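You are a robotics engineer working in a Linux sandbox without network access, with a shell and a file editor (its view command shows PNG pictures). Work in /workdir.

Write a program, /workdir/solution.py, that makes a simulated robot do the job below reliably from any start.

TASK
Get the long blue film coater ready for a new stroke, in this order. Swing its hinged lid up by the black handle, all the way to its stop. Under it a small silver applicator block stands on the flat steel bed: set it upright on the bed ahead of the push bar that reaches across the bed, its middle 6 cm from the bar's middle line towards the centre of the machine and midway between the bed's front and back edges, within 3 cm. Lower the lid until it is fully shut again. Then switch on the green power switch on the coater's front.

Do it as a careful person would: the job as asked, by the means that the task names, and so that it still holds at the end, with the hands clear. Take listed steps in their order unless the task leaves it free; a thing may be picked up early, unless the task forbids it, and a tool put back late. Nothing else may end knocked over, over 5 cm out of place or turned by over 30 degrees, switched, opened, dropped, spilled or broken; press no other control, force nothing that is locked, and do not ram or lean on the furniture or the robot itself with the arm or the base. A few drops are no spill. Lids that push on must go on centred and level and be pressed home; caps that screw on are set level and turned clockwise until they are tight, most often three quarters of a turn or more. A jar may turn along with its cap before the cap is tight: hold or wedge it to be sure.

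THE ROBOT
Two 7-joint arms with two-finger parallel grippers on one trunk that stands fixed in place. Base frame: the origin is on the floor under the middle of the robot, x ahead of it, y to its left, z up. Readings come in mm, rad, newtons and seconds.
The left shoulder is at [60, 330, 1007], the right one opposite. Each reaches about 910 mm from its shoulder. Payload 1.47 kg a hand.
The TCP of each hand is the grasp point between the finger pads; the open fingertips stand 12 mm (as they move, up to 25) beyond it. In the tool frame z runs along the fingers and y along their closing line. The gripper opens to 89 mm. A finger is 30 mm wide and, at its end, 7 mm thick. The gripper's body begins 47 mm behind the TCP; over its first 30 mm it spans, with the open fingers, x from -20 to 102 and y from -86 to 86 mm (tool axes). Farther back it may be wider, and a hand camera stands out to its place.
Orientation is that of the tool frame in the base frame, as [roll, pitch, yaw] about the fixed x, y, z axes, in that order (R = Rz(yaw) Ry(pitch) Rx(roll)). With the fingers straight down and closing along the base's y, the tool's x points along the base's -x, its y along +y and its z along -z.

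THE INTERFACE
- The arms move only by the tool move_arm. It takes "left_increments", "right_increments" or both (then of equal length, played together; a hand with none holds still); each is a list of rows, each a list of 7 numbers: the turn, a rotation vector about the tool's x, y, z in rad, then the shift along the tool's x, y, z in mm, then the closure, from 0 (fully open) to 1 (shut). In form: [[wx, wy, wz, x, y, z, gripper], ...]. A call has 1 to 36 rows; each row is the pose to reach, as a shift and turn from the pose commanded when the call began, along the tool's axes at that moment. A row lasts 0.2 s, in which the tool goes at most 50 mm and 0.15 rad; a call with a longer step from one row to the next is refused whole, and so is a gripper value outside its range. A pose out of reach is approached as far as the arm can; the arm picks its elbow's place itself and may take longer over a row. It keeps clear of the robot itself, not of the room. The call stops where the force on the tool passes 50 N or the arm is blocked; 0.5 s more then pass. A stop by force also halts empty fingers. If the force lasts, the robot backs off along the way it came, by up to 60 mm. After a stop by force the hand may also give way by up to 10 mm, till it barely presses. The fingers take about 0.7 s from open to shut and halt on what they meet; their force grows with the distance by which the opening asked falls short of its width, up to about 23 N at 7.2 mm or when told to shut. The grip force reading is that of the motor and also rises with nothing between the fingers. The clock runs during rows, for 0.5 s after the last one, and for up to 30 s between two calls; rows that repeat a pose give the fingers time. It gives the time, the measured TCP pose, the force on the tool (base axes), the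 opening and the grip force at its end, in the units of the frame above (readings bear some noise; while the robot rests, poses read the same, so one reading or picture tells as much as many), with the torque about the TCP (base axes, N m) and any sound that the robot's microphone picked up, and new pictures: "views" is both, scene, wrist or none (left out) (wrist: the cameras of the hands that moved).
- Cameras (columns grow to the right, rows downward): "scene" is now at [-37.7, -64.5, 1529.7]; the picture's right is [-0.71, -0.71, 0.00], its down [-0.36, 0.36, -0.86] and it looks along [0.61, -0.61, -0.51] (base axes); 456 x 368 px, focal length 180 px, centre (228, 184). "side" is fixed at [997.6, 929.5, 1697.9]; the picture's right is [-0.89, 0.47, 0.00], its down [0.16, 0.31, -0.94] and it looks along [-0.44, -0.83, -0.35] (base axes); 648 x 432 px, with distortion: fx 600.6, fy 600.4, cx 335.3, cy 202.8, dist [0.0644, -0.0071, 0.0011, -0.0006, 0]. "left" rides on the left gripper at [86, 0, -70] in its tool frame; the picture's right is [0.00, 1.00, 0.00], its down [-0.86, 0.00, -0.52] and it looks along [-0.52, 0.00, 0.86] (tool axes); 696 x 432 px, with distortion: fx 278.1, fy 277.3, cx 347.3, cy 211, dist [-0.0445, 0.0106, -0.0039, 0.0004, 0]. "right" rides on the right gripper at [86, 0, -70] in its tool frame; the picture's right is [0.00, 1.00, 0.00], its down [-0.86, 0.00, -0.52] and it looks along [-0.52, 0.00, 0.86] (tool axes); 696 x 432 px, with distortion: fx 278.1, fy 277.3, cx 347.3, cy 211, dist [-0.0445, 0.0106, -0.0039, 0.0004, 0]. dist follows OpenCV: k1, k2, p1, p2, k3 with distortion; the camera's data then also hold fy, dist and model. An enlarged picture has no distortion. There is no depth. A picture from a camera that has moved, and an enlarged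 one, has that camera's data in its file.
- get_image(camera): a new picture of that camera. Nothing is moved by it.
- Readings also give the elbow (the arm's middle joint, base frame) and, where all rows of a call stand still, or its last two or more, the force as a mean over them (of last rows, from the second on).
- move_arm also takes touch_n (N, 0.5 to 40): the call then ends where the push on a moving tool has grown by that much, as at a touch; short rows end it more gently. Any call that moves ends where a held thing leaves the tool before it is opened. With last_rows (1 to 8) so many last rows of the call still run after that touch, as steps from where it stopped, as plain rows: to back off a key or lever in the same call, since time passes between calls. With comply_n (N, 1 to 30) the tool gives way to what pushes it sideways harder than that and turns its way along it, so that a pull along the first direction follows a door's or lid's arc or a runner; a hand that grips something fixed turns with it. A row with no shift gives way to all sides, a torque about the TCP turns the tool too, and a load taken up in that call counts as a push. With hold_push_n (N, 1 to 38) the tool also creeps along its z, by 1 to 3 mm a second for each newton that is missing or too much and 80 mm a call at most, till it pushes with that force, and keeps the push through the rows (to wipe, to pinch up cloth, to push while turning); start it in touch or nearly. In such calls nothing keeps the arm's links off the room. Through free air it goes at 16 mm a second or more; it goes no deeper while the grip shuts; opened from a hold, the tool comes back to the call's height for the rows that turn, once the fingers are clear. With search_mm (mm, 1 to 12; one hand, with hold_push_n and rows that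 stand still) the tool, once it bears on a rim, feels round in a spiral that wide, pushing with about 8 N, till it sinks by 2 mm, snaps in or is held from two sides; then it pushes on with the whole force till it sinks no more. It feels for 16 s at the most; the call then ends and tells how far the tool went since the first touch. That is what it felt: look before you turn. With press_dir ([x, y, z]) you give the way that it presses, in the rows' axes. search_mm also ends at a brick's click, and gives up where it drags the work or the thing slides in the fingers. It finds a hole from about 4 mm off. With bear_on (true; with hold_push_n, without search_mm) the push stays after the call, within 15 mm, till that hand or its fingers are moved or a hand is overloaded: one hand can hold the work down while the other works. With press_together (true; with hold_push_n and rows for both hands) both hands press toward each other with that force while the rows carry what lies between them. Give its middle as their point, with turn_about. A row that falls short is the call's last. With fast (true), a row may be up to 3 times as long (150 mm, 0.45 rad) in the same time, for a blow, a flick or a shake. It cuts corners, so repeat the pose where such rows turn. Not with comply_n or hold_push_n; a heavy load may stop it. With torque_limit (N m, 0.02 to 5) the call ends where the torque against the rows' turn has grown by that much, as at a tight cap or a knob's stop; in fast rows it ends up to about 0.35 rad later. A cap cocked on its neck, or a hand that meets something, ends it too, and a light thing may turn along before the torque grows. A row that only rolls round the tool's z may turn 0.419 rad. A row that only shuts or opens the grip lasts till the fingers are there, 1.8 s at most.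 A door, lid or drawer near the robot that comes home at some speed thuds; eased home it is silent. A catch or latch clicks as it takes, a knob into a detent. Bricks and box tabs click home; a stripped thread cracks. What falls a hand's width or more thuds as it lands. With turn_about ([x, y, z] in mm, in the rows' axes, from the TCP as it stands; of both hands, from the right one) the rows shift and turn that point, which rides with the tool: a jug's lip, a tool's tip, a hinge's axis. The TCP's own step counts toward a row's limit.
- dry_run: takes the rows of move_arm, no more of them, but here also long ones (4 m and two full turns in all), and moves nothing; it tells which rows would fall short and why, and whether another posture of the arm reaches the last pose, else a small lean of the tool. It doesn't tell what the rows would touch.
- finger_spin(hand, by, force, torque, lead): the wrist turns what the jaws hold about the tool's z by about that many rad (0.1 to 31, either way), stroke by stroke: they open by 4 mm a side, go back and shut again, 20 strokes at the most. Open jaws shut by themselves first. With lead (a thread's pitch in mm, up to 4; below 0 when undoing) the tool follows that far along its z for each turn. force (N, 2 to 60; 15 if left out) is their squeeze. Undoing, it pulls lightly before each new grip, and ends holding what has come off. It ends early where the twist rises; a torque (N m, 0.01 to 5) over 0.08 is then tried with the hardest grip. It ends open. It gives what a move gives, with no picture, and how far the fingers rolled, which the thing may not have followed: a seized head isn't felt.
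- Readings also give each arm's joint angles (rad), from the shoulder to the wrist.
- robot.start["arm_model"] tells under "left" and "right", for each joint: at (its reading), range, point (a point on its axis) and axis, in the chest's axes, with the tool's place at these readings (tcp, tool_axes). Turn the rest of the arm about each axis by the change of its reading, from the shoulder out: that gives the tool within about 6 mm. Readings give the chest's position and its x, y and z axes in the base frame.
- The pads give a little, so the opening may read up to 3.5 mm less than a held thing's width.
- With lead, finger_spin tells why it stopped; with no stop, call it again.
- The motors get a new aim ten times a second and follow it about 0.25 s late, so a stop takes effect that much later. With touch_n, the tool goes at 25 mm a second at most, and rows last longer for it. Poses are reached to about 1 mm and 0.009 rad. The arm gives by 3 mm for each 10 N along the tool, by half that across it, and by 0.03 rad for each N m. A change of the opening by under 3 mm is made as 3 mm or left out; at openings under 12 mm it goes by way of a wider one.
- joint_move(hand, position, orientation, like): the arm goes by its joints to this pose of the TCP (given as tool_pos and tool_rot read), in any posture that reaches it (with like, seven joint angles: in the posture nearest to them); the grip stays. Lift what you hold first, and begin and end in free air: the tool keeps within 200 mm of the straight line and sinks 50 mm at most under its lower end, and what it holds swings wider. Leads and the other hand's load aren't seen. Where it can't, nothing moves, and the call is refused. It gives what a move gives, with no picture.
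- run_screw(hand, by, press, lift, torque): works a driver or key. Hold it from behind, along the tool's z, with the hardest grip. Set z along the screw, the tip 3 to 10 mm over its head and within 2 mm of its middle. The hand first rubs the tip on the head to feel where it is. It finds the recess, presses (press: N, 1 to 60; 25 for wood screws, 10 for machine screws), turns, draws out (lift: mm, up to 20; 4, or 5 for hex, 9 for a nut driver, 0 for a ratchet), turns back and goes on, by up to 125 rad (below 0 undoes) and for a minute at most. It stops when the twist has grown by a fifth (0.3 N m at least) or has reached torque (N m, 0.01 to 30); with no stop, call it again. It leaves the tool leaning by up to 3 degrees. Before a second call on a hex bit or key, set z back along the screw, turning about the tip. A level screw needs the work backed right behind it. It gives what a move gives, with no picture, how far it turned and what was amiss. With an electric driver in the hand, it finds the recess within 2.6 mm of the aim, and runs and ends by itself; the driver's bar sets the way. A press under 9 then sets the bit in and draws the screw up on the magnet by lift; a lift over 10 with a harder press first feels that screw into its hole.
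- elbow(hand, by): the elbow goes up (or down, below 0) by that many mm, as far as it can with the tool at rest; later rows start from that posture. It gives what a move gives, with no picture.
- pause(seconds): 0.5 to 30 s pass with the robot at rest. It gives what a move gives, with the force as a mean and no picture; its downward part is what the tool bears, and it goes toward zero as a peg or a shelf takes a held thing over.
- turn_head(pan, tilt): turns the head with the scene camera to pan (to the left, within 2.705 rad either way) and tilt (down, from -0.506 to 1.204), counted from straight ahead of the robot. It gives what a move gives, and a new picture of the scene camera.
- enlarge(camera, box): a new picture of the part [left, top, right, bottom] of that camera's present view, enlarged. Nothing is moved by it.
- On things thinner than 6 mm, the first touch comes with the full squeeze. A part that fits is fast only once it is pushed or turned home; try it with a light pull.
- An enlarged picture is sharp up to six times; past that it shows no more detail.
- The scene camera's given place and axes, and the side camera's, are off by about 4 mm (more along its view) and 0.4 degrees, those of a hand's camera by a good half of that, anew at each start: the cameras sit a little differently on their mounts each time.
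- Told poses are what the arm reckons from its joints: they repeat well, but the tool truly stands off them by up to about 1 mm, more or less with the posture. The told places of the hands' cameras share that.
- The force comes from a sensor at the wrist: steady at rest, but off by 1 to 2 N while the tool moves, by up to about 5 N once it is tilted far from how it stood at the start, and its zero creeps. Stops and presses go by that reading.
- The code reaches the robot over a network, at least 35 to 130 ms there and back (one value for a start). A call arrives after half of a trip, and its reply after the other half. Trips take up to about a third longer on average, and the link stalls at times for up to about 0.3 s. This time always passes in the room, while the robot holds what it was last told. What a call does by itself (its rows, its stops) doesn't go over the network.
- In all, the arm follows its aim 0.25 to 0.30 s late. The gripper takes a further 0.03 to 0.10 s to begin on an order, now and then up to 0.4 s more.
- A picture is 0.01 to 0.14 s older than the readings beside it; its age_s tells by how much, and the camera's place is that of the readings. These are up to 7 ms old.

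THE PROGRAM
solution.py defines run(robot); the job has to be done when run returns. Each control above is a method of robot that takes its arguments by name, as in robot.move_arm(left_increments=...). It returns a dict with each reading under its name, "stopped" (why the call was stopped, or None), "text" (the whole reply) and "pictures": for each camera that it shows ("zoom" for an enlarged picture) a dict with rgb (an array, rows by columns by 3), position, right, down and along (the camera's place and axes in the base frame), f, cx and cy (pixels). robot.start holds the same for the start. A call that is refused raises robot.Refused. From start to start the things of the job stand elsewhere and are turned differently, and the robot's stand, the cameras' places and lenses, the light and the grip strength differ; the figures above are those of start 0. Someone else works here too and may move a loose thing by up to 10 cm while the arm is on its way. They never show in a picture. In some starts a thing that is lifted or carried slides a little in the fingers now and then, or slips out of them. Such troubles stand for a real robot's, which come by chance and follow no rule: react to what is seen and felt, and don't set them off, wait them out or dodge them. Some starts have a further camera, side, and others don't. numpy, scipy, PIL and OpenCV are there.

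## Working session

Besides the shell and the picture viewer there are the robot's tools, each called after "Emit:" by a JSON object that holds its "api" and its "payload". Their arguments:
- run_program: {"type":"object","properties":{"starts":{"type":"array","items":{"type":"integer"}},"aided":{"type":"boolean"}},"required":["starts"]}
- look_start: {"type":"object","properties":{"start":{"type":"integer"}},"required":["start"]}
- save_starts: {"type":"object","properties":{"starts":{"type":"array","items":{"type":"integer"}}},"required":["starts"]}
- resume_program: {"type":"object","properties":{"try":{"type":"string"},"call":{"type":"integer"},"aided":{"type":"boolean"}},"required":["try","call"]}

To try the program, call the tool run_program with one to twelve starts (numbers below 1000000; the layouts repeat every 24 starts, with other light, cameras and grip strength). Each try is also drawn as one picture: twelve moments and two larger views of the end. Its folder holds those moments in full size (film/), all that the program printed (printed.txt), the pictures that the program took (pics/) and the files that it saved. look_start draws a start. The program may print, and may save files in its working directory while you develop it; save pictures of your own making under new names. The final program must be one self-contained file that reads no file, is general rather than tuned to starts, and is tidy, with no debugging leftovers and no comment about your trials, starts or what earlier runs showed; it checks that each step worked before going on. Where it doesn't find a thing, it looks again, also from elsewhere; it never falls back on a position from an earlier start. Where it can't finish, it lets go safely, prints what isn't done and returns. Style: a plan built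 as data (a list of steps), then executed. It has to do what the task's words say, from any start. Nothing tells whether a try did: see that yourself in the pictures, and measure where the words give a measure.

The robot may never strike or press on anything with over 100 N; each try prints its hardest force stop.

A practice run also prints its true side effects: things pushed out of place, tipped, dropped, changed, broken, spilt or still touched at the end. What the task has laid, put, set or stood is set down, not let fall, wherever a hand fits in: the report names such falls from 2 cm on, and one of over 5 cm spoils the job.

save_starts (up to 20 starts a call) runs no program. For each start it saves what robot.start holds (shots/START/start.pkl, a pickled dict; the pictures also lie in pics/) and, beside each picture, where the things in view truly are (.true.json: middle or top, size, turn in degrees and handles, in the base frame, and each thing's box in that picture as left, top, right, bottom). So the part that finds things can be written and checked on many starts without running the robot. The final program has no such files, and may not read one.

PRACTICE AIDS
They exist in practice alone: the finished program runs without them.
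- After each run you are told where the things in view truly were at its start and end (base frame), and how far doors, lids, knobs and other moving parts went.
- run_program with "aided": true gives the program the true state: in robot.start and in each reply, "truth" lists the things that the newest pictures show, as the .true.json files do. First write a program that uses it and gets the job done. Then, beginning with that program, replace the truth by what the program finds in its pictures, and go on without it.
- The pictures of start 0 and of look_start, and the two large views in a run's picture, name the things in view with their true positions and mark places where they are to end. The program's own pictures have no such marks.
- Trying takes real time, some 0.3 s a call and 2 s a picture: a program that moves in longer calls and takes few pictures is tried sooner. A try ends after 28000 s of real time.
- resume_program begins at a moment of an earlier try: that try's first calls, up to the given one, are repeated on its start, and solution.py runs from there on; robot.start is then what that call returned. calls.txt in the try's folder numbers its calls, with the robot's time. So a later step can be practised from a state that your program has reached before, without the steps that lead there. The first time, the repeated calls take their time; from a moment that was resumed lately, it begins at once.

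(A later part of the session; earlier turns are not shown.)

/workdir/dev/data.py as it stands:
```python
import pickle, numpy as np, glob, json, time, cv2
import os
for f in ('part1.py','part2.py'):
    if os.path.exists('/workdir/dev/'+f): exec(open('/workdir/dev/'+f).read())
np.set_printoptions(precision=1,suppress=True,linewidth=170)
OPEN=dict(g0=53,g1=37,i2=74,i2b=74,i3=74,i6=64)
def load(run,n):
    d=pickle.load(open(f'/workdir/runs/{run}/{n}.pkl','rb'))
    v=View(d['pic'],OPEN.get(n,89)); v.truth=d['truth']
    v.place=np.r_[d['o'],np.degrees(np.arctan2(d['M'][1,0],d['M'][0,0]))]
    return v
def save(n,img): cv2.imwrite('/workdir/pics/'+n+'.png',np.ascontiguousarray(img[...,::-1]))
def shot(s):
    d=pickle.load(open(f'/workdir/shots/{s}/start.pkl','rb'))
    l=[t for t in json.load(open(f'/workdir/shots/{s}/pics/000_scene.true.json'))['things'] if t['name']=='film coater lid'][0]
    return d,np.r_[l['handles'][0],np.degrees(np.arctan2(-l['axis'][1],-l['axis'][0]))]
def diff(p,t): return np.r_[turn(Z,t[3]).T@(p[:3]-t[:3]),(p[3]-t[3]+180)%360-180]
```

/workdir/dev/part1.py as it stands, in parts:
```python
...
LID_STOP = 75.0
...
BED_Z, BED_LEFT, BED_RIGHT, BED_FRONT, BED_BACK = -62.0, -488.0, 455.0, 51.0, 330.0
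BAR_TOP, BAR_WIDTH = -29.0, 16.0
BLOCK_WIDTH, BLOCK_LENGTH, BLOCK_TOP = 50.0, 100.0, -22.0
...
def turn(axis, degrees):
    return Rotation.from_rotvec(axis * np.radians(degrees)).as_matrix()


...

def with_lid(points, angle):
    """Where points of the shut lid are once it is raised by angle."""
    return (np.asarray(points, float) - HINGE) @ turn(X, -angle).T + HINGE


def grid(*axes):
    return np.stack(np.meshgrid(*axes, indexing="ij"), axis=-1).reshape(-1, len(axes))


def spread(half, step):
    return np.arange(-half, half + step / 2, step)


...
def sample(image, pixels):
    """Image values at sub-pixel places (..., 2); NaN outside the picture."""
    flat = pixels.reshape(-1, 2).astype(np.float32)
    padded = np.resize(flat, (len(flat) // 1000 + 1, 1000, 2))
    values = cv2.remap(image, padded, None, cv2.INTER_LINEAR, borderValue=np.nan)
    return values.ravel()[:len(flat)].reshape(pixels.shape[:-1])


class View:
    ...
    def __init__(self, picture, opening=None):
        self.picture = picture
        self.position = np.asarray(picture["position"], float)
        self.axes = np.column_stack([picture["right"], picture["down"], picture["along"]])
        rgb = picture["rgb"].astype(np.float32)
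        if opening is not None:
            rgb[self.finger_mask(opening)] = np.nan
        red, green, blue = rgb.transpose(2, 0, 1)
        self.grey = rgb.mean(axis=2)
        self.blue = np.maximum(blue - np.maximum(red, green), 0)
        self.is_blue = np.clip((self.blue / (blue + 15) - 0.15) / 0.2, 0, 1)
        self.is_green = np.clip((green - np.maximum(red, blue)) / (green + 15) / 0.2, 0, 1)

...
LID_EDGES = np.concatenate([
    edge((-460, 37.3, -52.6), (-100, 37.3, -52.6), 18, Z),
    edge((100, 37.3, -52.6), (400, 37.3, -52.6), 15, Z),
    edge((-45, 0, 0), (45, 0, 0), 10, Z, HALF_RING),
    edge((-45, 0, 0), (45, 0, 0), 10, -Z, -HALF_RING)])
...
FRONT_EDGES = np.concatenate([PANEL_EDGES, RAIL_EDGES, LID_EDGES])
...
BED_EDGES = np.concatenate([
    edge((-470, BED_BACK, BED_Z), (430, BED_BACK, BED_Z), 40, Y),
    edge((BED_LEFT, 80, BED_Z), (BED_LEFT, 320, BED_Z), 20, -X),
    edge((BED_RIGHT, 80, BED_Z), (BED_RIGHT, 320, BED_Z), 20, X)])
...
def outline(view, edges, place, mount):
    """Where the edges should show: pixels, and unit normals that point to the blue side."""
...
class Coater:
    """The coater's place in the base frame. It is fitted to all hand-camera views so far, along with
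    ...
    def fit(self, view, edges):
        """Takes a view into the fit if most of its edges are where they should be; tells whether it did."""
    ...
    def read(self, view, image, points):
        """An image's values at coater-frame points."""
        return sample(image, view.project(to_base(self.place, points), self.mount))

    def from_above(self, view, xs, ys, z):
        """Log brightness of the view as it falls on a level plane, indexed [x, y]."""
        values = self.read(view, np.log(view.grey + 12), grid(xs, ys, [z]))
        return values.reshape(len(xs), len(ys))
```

View /workdir/pics/m.png

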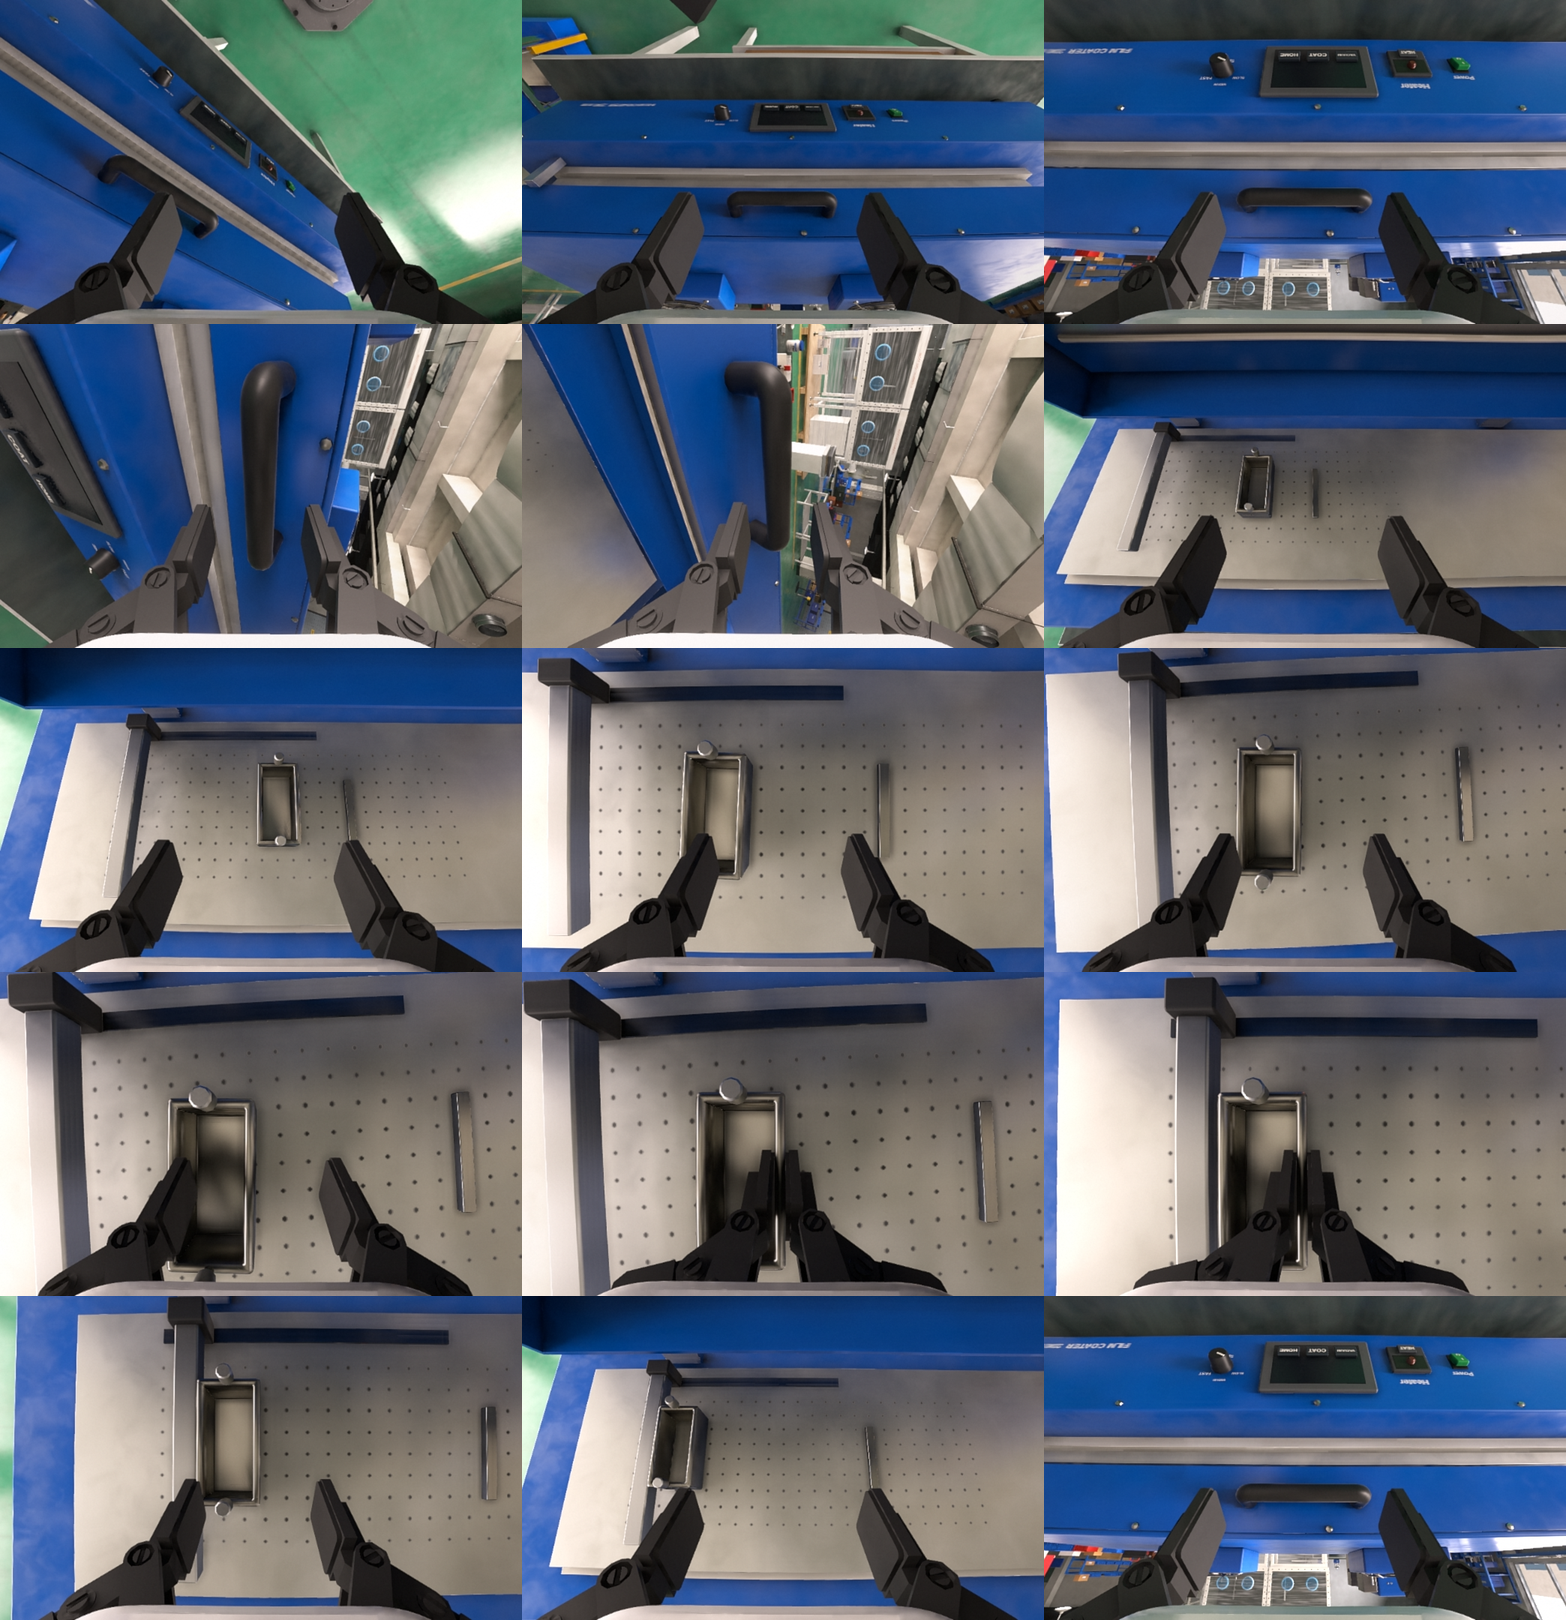

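```bash
cd /workdir && cat > dev/fits.py <<'EOF'
exec(open('/workdir/dev/data.py').read())
RUNS=[('010_start0',0),('010_start4',4),('010_start10',10),('010_start1',1),('009_start9',9)]
def fitted(run):
    v=load(run,'v0'); c=Coater(v.place+[5,-5,5,0.5])
    for n,e in [('v0',FRONT_EDGES),('v1',FRONT_EDGES),('g0',FRONT_EDGES),('i0',BED_EDGES),('i1',BED_EDGES)]: c.fit(load(run,n),e)
    return c
def tblock(v):
    b=[t for t in v.truth if t['name']=='film applicator']
    if not b: return None
    b=b[0]; return np.r_[(turn(Z,v.place[3]).T@(np.array(b['centre'])-v.place[:3]))[:2],(b['yaw']-v.place[3]+90)%180-90]
EOF
cat > dev/tb0.py <<'EOF'
exec(open('/workdir/dev/fits.py').read())
rows=[]
for run,s in RUNS:
    c=fitted(run); row=[]
    for n in ['i0','i1','i2','i4','i6','i7']:
        v=load(run,n); b=tblock(v)
        L=c.from_above(v,b[0]+spread(60,0.5),b[1]+spread(75,0.5),BLOCK_TOP)
        row.append(np.nan_to_num(np.exp(L)-12).T[::-1].clip(0,255).astype(np.uint8))
    rows.append(np.hstack(row))
cv2.imwrite('/workdir/pics/m.png',np.vstack(rows))
EOF
python dev/tb0.py
```

```text
(no output)
```

View /workdir/pics/m.png

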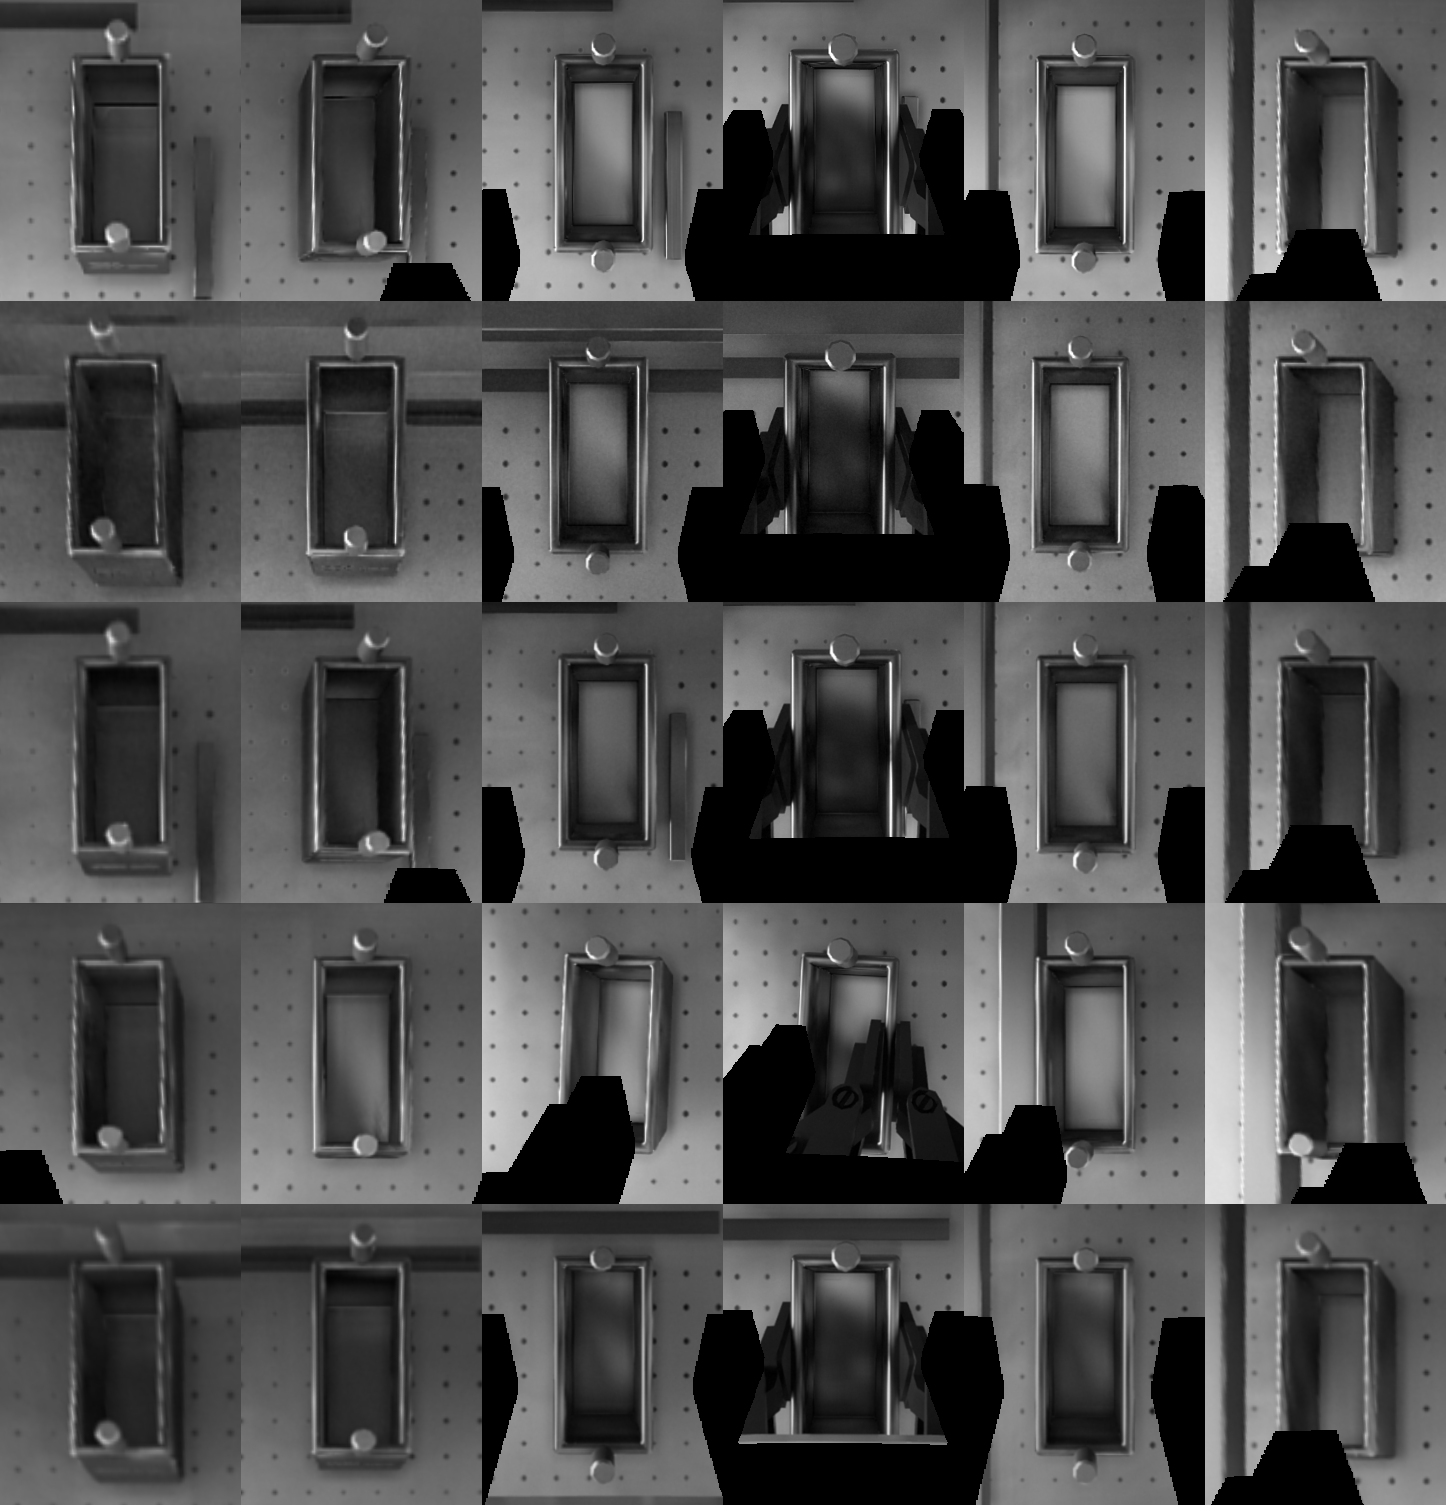

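```bash
cd /workdir && cat > dev/tb1.py <<'EOF'
exec(open('/workdir/dev/fits.py').read())
rows=[]
for run,s in RUNS[:4]+RUNS[4:]:
    c=fitted(run); row=[]
    for n in ['i0','i1','i2','i6','i7']:
        v=load(run,n)
        L=c.from_above(v,-362.7+spread(70,0.7),np.arange(60,350,1.0),BAR_TOP)
        im=cv2.cvtColor(np.nan_to_num(np.exp(L)-12).T[::-1].clip(0,255).astype(np.uint8),cv2.COLOR_GRAY2BGR)
        for dx in (-8,8): im[::12,int(round(100+dx/0.7))]=(0,0,255)
        row.append(im)
    rows.append(np.hstack(row))
cv2.imwrite('/workdir/pics/m.png',np.vstack(rows))
EOF
python dev/tb1.py
```

```text
(no output)
```

View /workdir/pics/m.png

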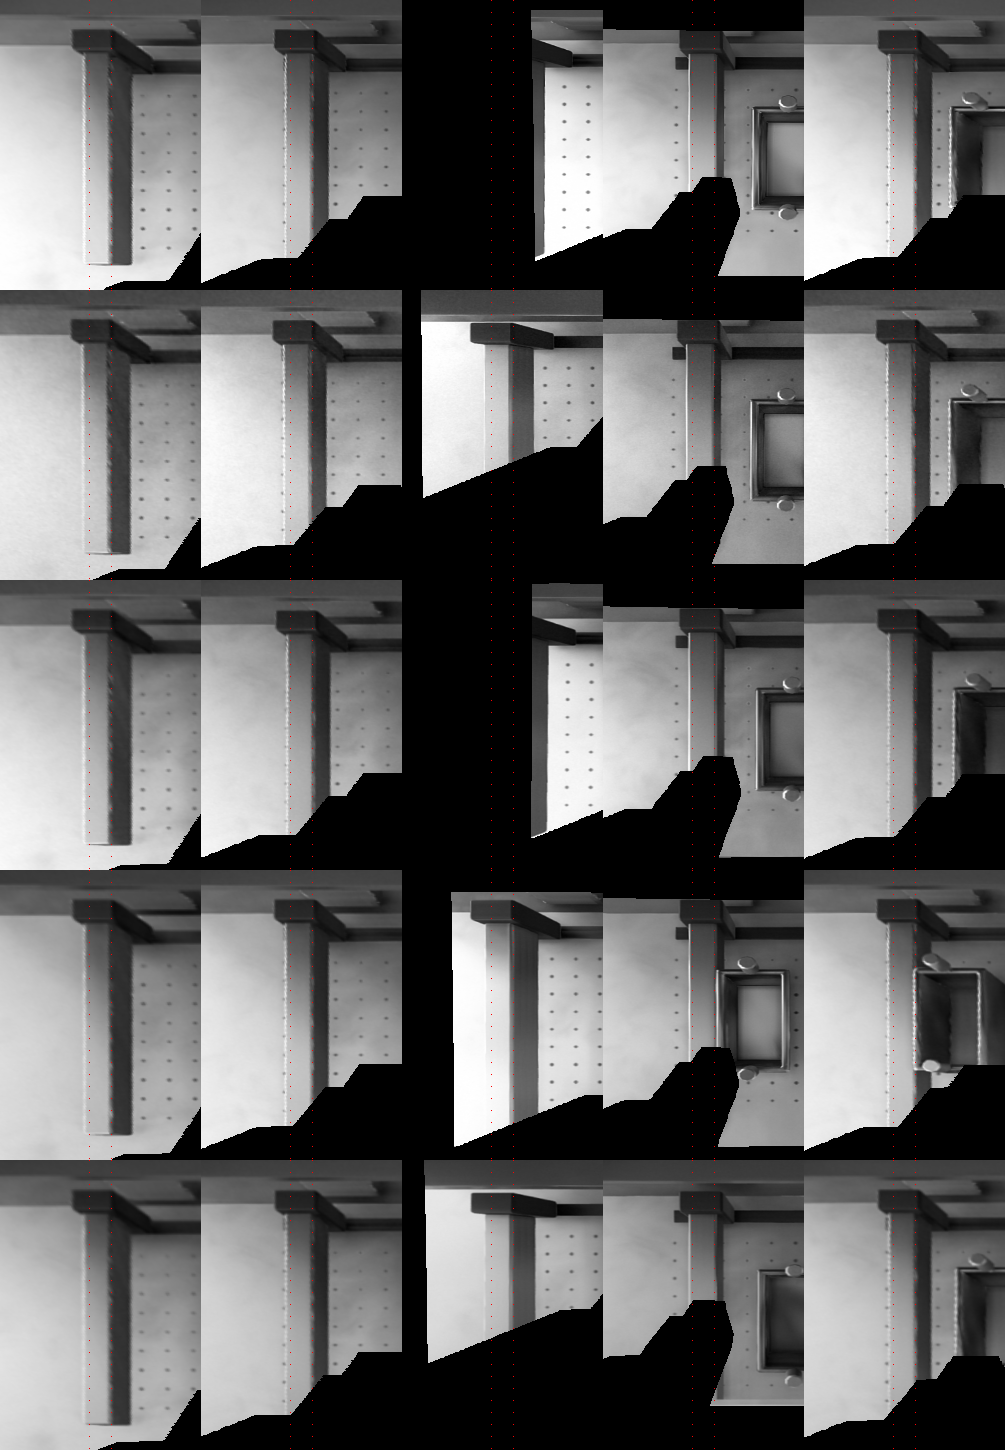

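```bash
cd /workdir && python - <<'EOF'
import json
seen=set()
for s in range(24):
    T=json.load(open(f'shots/{s}/pics/000_scene.true.json'))['things']
    for t in T:
        k=(t['name'],json.dumps({a:b for a,b in t.items() if a in('size','range','now','kind','travel')}))
        if k not in seen: seen.add(k); print(s,k)
EOF
sed -i 's/^BAR_TOP, BAR_WIDTH = -29.0, 16.0/BAR_BOTTOM, BAR_WIDTH, CARRIAGE_TOP, CARRIAGE_Y = -45.0, 20.0, -19.0, 318.0/' dev/part1.py
cat > dev/part2.py <<'EOF'


# ---------------------------------------------------------------- the coater's moving parts

def find_lid(coater, view):
    """The lid's angle, from the outlines of its handle and lower edge; None if it does not show."""
    angles = np.arange(-2, LID_STOP + 6, 0.1)
    scores = []
    for angle in angles:
        edges = np.concatenate([with_lid(LID_EDGES[:, :8], angle), LID_EDGES[:, 8:] @ turn(X, -angle).T], axis=1)
        pixels, normal = outline(view, edges, coater.place, coater.mount)
        on_blue, off_blue = sample(view.is_blue, np.stack([pixels + 4 * normal, pixels - 4 * normal]))
        steps = np.nan_to_num(on_blue - off_blue)
        scores.append(steps[-20:].mean() + 0.5 * steps[:-20].mean())
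    scores = np.convolve(scores, np.ones(5) / 5, "same")
    find_lid.scores = angles, scores
    return angles[scores.argmax()] if scores.max() > 0.25 else None


def rim_probes(count):
    """Pairs of points round the applicator: one on its bright rim, one in the shade inside it."""
    half_x, half_y = BLOCK_WIDTH / 2, BLOCK_LENGTH / 2
    sides = [[(half_x - 3, y), (half_x - 8.5, y)] for y in np.linspace(-38, 38, 3 * count)]
    ends = [[(sign * x, half_y - 3), (sign * x, half_y - 8.5)] for x in np.linspace(8, 15, count) for sign in (1, -1)]
    return np.concatenate([sides, ends, -np.array(sides), -np.array(ends)])


def find_block(coater, view):
    """The applicator's (x, y, yaw) on the bed; None if it does not show."""
    cell, margin = 2.0, 28
    xs, ys = np.arange(BED_LEFT - 30, BED_RIGHT + 30, cell), np.arange(BED_FRONT - 40, BED_BACK + 40, cell)
    light = coater.read(view, view.light, grid(xs, ys, [BLOCK_TOP])).reshape(len(xs), len(ys))

    def shifted(offset):
        i, j = np.rint(offset / cell).astype(int) + margin
        return light[i:i + len(xs) - 2 * margin, j:j + len(ys) - 2 * margin]

    candidates = []
    for yaw in np.arange(-90, 90, 5.0):
        probes = rim_probes(2) @ turn(Z, yaw)[:2, :2].T
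        votes = sum(np.nan_to_num(np.clip(shifted(rim) - shifted(shade), -0.3, 0.3)) for rim, shade in probes)
        i, j = np.unravel_index(votes.argmax(), votes.shape)
        candidates.append((votes[i, j], xs[i + margin], ys[j + margin], yaw))
    poses = np.array(max(candidates)[1:]) + grid(spread(4, 0.5), spread(4, 0.5), spread(7, 1))
    probes = np.pad(rim_probes(4).reshape(-1, 2), ((0, 0), (0, 1)))
    turns = Rotation.from_euler("z", poses[:, 2:], degrees=True).as_matrix()
    points = probes @ turns.transpose(0, 2, 1) + (poses * (1, 1, 0) + BLOCK_TOP * Z)[:, None]
    light = coater.read(view, view.light, points)
    steps = light[:, 0::2] - light[:, 1::2]
    best = np.nan_to_num(np.tanh(steps)).sum(axis=1).argmax()
    find_block.dbg = poses[best], np.mean(steps[best] > 0.15), np.isfinite(steps[best]).mean()
    return poses[best] if np.mean(steps[best] > 0.15) > 0.6 else None


def find_bar(coater, view):
    """The X of the push bar's middle line, from the lower edge of its shaded side, which faces the
    camera, and the black carriage at its far end; None if it does not show."""
    xs = np.arange(BED_LEFT + 30, BED_RIGHT - 30, 0.5)
    toward = np.sign(from_base(coater.place, view.position)[0] - xs)

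    def light(offset, ys, z):
        points = np.stack(np.broadcast_arrays((xs + toward * offset)[:, None], ys, z), axis=-1)
        return coater.read(view, view.light, points)

    ys = np.arange(100, 290, 5.0)
    side = light(BAR_WIDTH / 2 + 2, ys, BAR_BOTTOM) - light(BAR_WIDTH / 2 - 2, ys, BAR_BOTTOM)
    ys = CARRIAGE_Y + spread(4, 2)
    carriage = (light(-25, ys, CARRIAGE_TOP) - light(0, ys, CARRIAGE_TOP)).mean(axis=1)
    scores = np.nan_to_num(np.tanh(2 * side)).mean(axis=1) * (carriage > 0.3)
    find_bar.dbg = xs[scores.argmax()], scores.max(), carriage[scores.argmax()], scores[abs(xs - xs[scores.argmax()]) > 8].max()
    return xs[scores.argmax()] if scores.max() > 0.25 else None
EOF
python - <<'EOF'
import re
s=open('/workdir/dev/part1.py').read()
s=s.replace('''def with_lid(points''','''def from_base(place, points):
    return (np.asarray(points, float) - place[:3]) @ turn(Z, place[3])


def with_lid(points''')
s=s.replace('''        self.grey = rgb.mean(axis=2)
''','''        self.grey = rgb.mean(axis=2)
        self.light = np.log(self.grey + 12)
''')
open('/workdir/dev/part1.py','w').write(s)
EOF
cat > dev/tb2.py <<'EOF'
exec(open('/workdir/dev/fits.py').read())
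OPEN['i4']=50
for run,s in RUNS:
    c=fitted(run); print(run)
    for n in ['i0','i1','i2','i3','i6','i7']:
        v=load(run,n); b=tblock(v); t=time.time(); r=find_block(c,v); t=time.time()-t; find_bar(c,v)
        print('  ',n,b,find_block.dbg[0]-b,'%.2f %.2f'%find_block.dbg[1:],'%.1fs'%t,'bar %.1f %.2f %.2f %.2f'%find_bar.dbg)
    for n in ['v0','v1','g0','g1','v2']:
        v=load(run,n); a=find_lid(c,v); A,S=find_lid.scores
        print('  ',n,'lid %.1f %.2f 2nd %.2f'%(A[S.argmax()],S.max(),S[abs(A-A[S.argmax()])>2].max()),[t.get('now') for t in v.truth if t['name']=='film coater lid'],end=';')
    print()
EOF
python dev/tb2.py
```

```text
0 ('film coater lid', '{"now": -0.0}')
0 ('film coater power switch', '{"now": -12.0}')
0 ('film coater speed dial', '{"now": 0.0}')
0 ('film coater home button', '{"now": -0.0}')
0 ('film coater coat button', '{"now": -0.0}')
0 ('film coater vacuum button', '{"now": -0.0}')
0 ('film coater heat button', '{"now": -0.0}')
010_start0
   i0 [-123.7  210.     0. ] [-1.8 -2.   0. ] 1.00 1.00 0.2s bar -295.5 0.05 0.31 0.00
   i1 [-123.7  210.     0. ] [-2.3 -3.5  0. ] 0.93 1.00 0.1s bar -300.0 0.08 0.42 0.00
   i2 [-123.7  210.     0. ] [-1.3 -2.5  0. ] 1.00 1.00 0.1s bar -291.5 0.08 0.31 0.00
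   i3 [-123.7  210.     0. ] [-1.3  5.   0. ] 0.78 0.80 0.1s bar -458.0 0.00 nan 0.00
   i6 [-303.3  193.     0. ] [-1.7 -3.5  0. ] 1.00 1.00 0.1s bar -458.0 0.00 nan 0.00
   i7 [-303.3  193.     0. ] [-1.7 -3.5  0. ] 0.78 0.78 0.1s bar -303.0 0.41 0.44 0.00
   v0 lid 0.3 1.39 2nd 0.02 [-0.0];   v1 lid 0.0 1.45 2nd 0.26 [-0.0];   g0 lid 0.1 1.07 2nd 0.10 [-0.0];   g1 lid 75.8 0.49 2nd 0.39 [75.0];   v2 lid 0.1 1.43 2nd 0.27 [-0.0];
010_start4
   i0 [-199.4  260.2    0. ] [-4.1 -2.7  0. ] 0.97 1.00 0.1s bar -185.5 0.12 0.31 0.05
   i1 [-199.4  260.2    0. ] [-4.6 -3.2  0. ] 1.00 1.00 0.1s bar -301.5 0.05 0.40 0.00
   i2 [-199.4  260.2    0. ] [-4.1 -4.2  0. ] 1.00 1.00 0.1s bar -458.0 0.00 nan 0.00
   i3 [-199.4  260.2    0. ] [-4.1 -0.2  0. ] 0.70 0.75 0.1s bar -458.0 0.00 nan 0.00
   i6 [-302.6  190.9    0. ] [-3.9 -2.9  0. ] 1.00 1.00 0.1s bar -458.0 0.00 nan 0.00
   i7 [-302.6  190.9    0. ] [-2.9  4.1  0. ] 0.80 0.80 0.1s bar -304.0 0.40 0.52 0.00
   v0 lid 0.2 1.40 2nd 0.07 [-0.0];   v1 lid 0.1 1.44 2nd 0.19 [-0.0];   g0 lid 0.0 1.13 2nd 0.19 [-0.0];   g1 lid 75.2 0.77 2nd 0.38 [75.0];   v2 lid 0.0 1.44 2nd 0.20 [-0.0];
010_start10
   i0 [-124.5  212.1    0. ] [-0.5 -2.1 -1. ] 1.00 1.00 0.1s bar -277.0 0.05 0.38 0.03
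   i1 [-124.5  212.1    0. ] [-1.  -3.1  0. ] 0.93 1.00 0.1s bar -298.5 0.02 0.68 0.00
   i2 [-124.5  212.1    0. ] [ 0.5 -1.1  0. ] 1.00 1.00 0.1s bar -289.5 0.06 0.34 0.01
   i3 [-124.5  212.1    0. ] [0.5 2.9 1. ] 0.75 0.75 0.1s bar -458.0 0.00 nan 0.00
   i6 [-301.2  190.9    0. ] [-1.3 -1.4  0. ] 1.00 1.00 0.1s bar -458.0 0.00 nan 0.00
   i7 [-301.2  190.9    0. ] [-1.3  5.1  0. ] 0.80 0.80 0.1s bar -300.5 0.49 0.86 0.02
   v0 lid 0.3 1.39 2nd 0.08 [-0.0];   v1 lid 0.1 1.45 2nd 0.34 [-0.0];   g0 lid 0.0 1.06 2nd 0.12 [-0.0];   g1 lid 75.6 0.48 2nd 0.36 [75.0];   v2 lid 0.0 1.45 2nd 0.34 [-0.0];
010_start1
   i0 [-178.9  194.5    0. ] [-1.1 -2.   0. ] 0.97 1.00 0.1s bar -295.5 0.06 0.33 0.00
   i1 [-178.9  194.5    0. ] [-1.6 -2.   0. ] 0.93 1.00 0.1s bar -299.5 0.06 0.41 0.00
   i2 [-234.8  186.7   -3. ] [-69.7 107.8 -84. ] 0.62 1.00 0.1s bar -458.0 0.00 nan 0.00
   i3 [-262.3  184.6   -4. ] [ 9.3 -2.1  0. ] 0.68 0.78 0.1s bar -458.0 0.00 nan 0.00
   i6 [-327.4  198.7    0. ] [-1.6 -1.2  0. ] 0.88 0.88 0.1s bar -458.0 0.00 nan 0.00
   i7 [-327.4  198.7    0. ] [-1.6 -1.7  0. ] 0.85 0.93 0.1s bar -306.0 0.36 0.46 0.06
   v0 lid 0.4 1.40 2nd 0.03 [-0.0];   v1 lid 0.0 1.45 2nd 0.22 [-0.0];   g0 lid 0.0 1.06 2nd 0.12 [-0.0];   g1 lid 75.3 0.48 2nd 0.38 [75.0];   v2 lid 0.0 1.44 2nd 0.23 [-0.0];
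009_start9
   i0 [-188.8  232.6    0. ] [-2.2 -2.6  0. ] 0.97 1.00 0.1s bar -297.0 0.03 0.36 -0.00
   i1 [-188.8  232.6    0. ] [-1.7 -3.6  0. ] 0.97 1.00 0.1s bar -299.5 0.07 0.50 0.00
   i2 [-188.8  232.6    0. ] [-1.7 -1.6  0. ] 0.93 1.00 0.1s bar -458.0 0.00 nan 0.00
   i3 [-188.8  232.6    0. ] [-0.7  2.4  1. ] 0.72 0.78 0.1s bar -458.0 0.00 nan 0.00
   i6 [-299.8  190.9    0. ] [-1.7 -1.9  0. ] 0.93 1.00 0.1s bar -358.5 0.12 0.31 0.02
   i7 [-299.8  190.9    0. ] [-1.2 -1.9  0. ] 0.82 0.82 0.1s bar -298.5 0.45 0.52 0.03
   v0 lid 0.5 1.41 2nd 0.49 [-0.0];   v1 lid 0.1 1.45 2nd 0.33 [-0.0];   g0 lid 0.0 1.15 2nd 0.19 [-0.0];   g1 lid 75.4 0.82 2nd 0.38 [75.0];   v2 lid 0.1 1.45 2nd 0.34 [-0.0];
```

```bash
cd /workdir && cat > dev/tb3.py <<'EOF'
exec(open('/workdir/dev/fits.py').read())
ims=[]
for run,s in RUNS[:2]:
    c=fitted(run)
    v=load(run,'g1'); a=find_lid(c,v); A,S=find_lid.scores
    print([(round(float(x)),round(float(y),2)) for x,y in zip(A[::10],S[::10]) if y>0.2])
    im=v.picture['rgb'].copy(); im[np.isnan(v.grey)]//=3
    angle=75
    edges = np.concatenate([with_lid(LID_EDGES[:, :8], angle), LID_EDGES[:, 8:] @ turn(X, -angle).T], axis=1)
    px,n=outline(v,edges,c.place,c.mount)
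    for p,q in zip(px,n):
        cv2.circle(im,tuple(p.round().astype(int).tolist()),2,(255,0,0),-1); cv2.circle(im,tuple((p+5*q).round().astype(int).tolist()),1,(0,255,0),-1)
    ims.append(im)
v=load('010_start0','w1'); v2=load('010_start0','v3')
save('m',np.vstack([np.hstack(ims),np.hstack([v.picture['rgb'],v2.picture['rgb']])]))
EOF
python dev/tb3.py
```

```text
[(57, 0.21), (76, 0.43)]
[(75, 0.76)]
```

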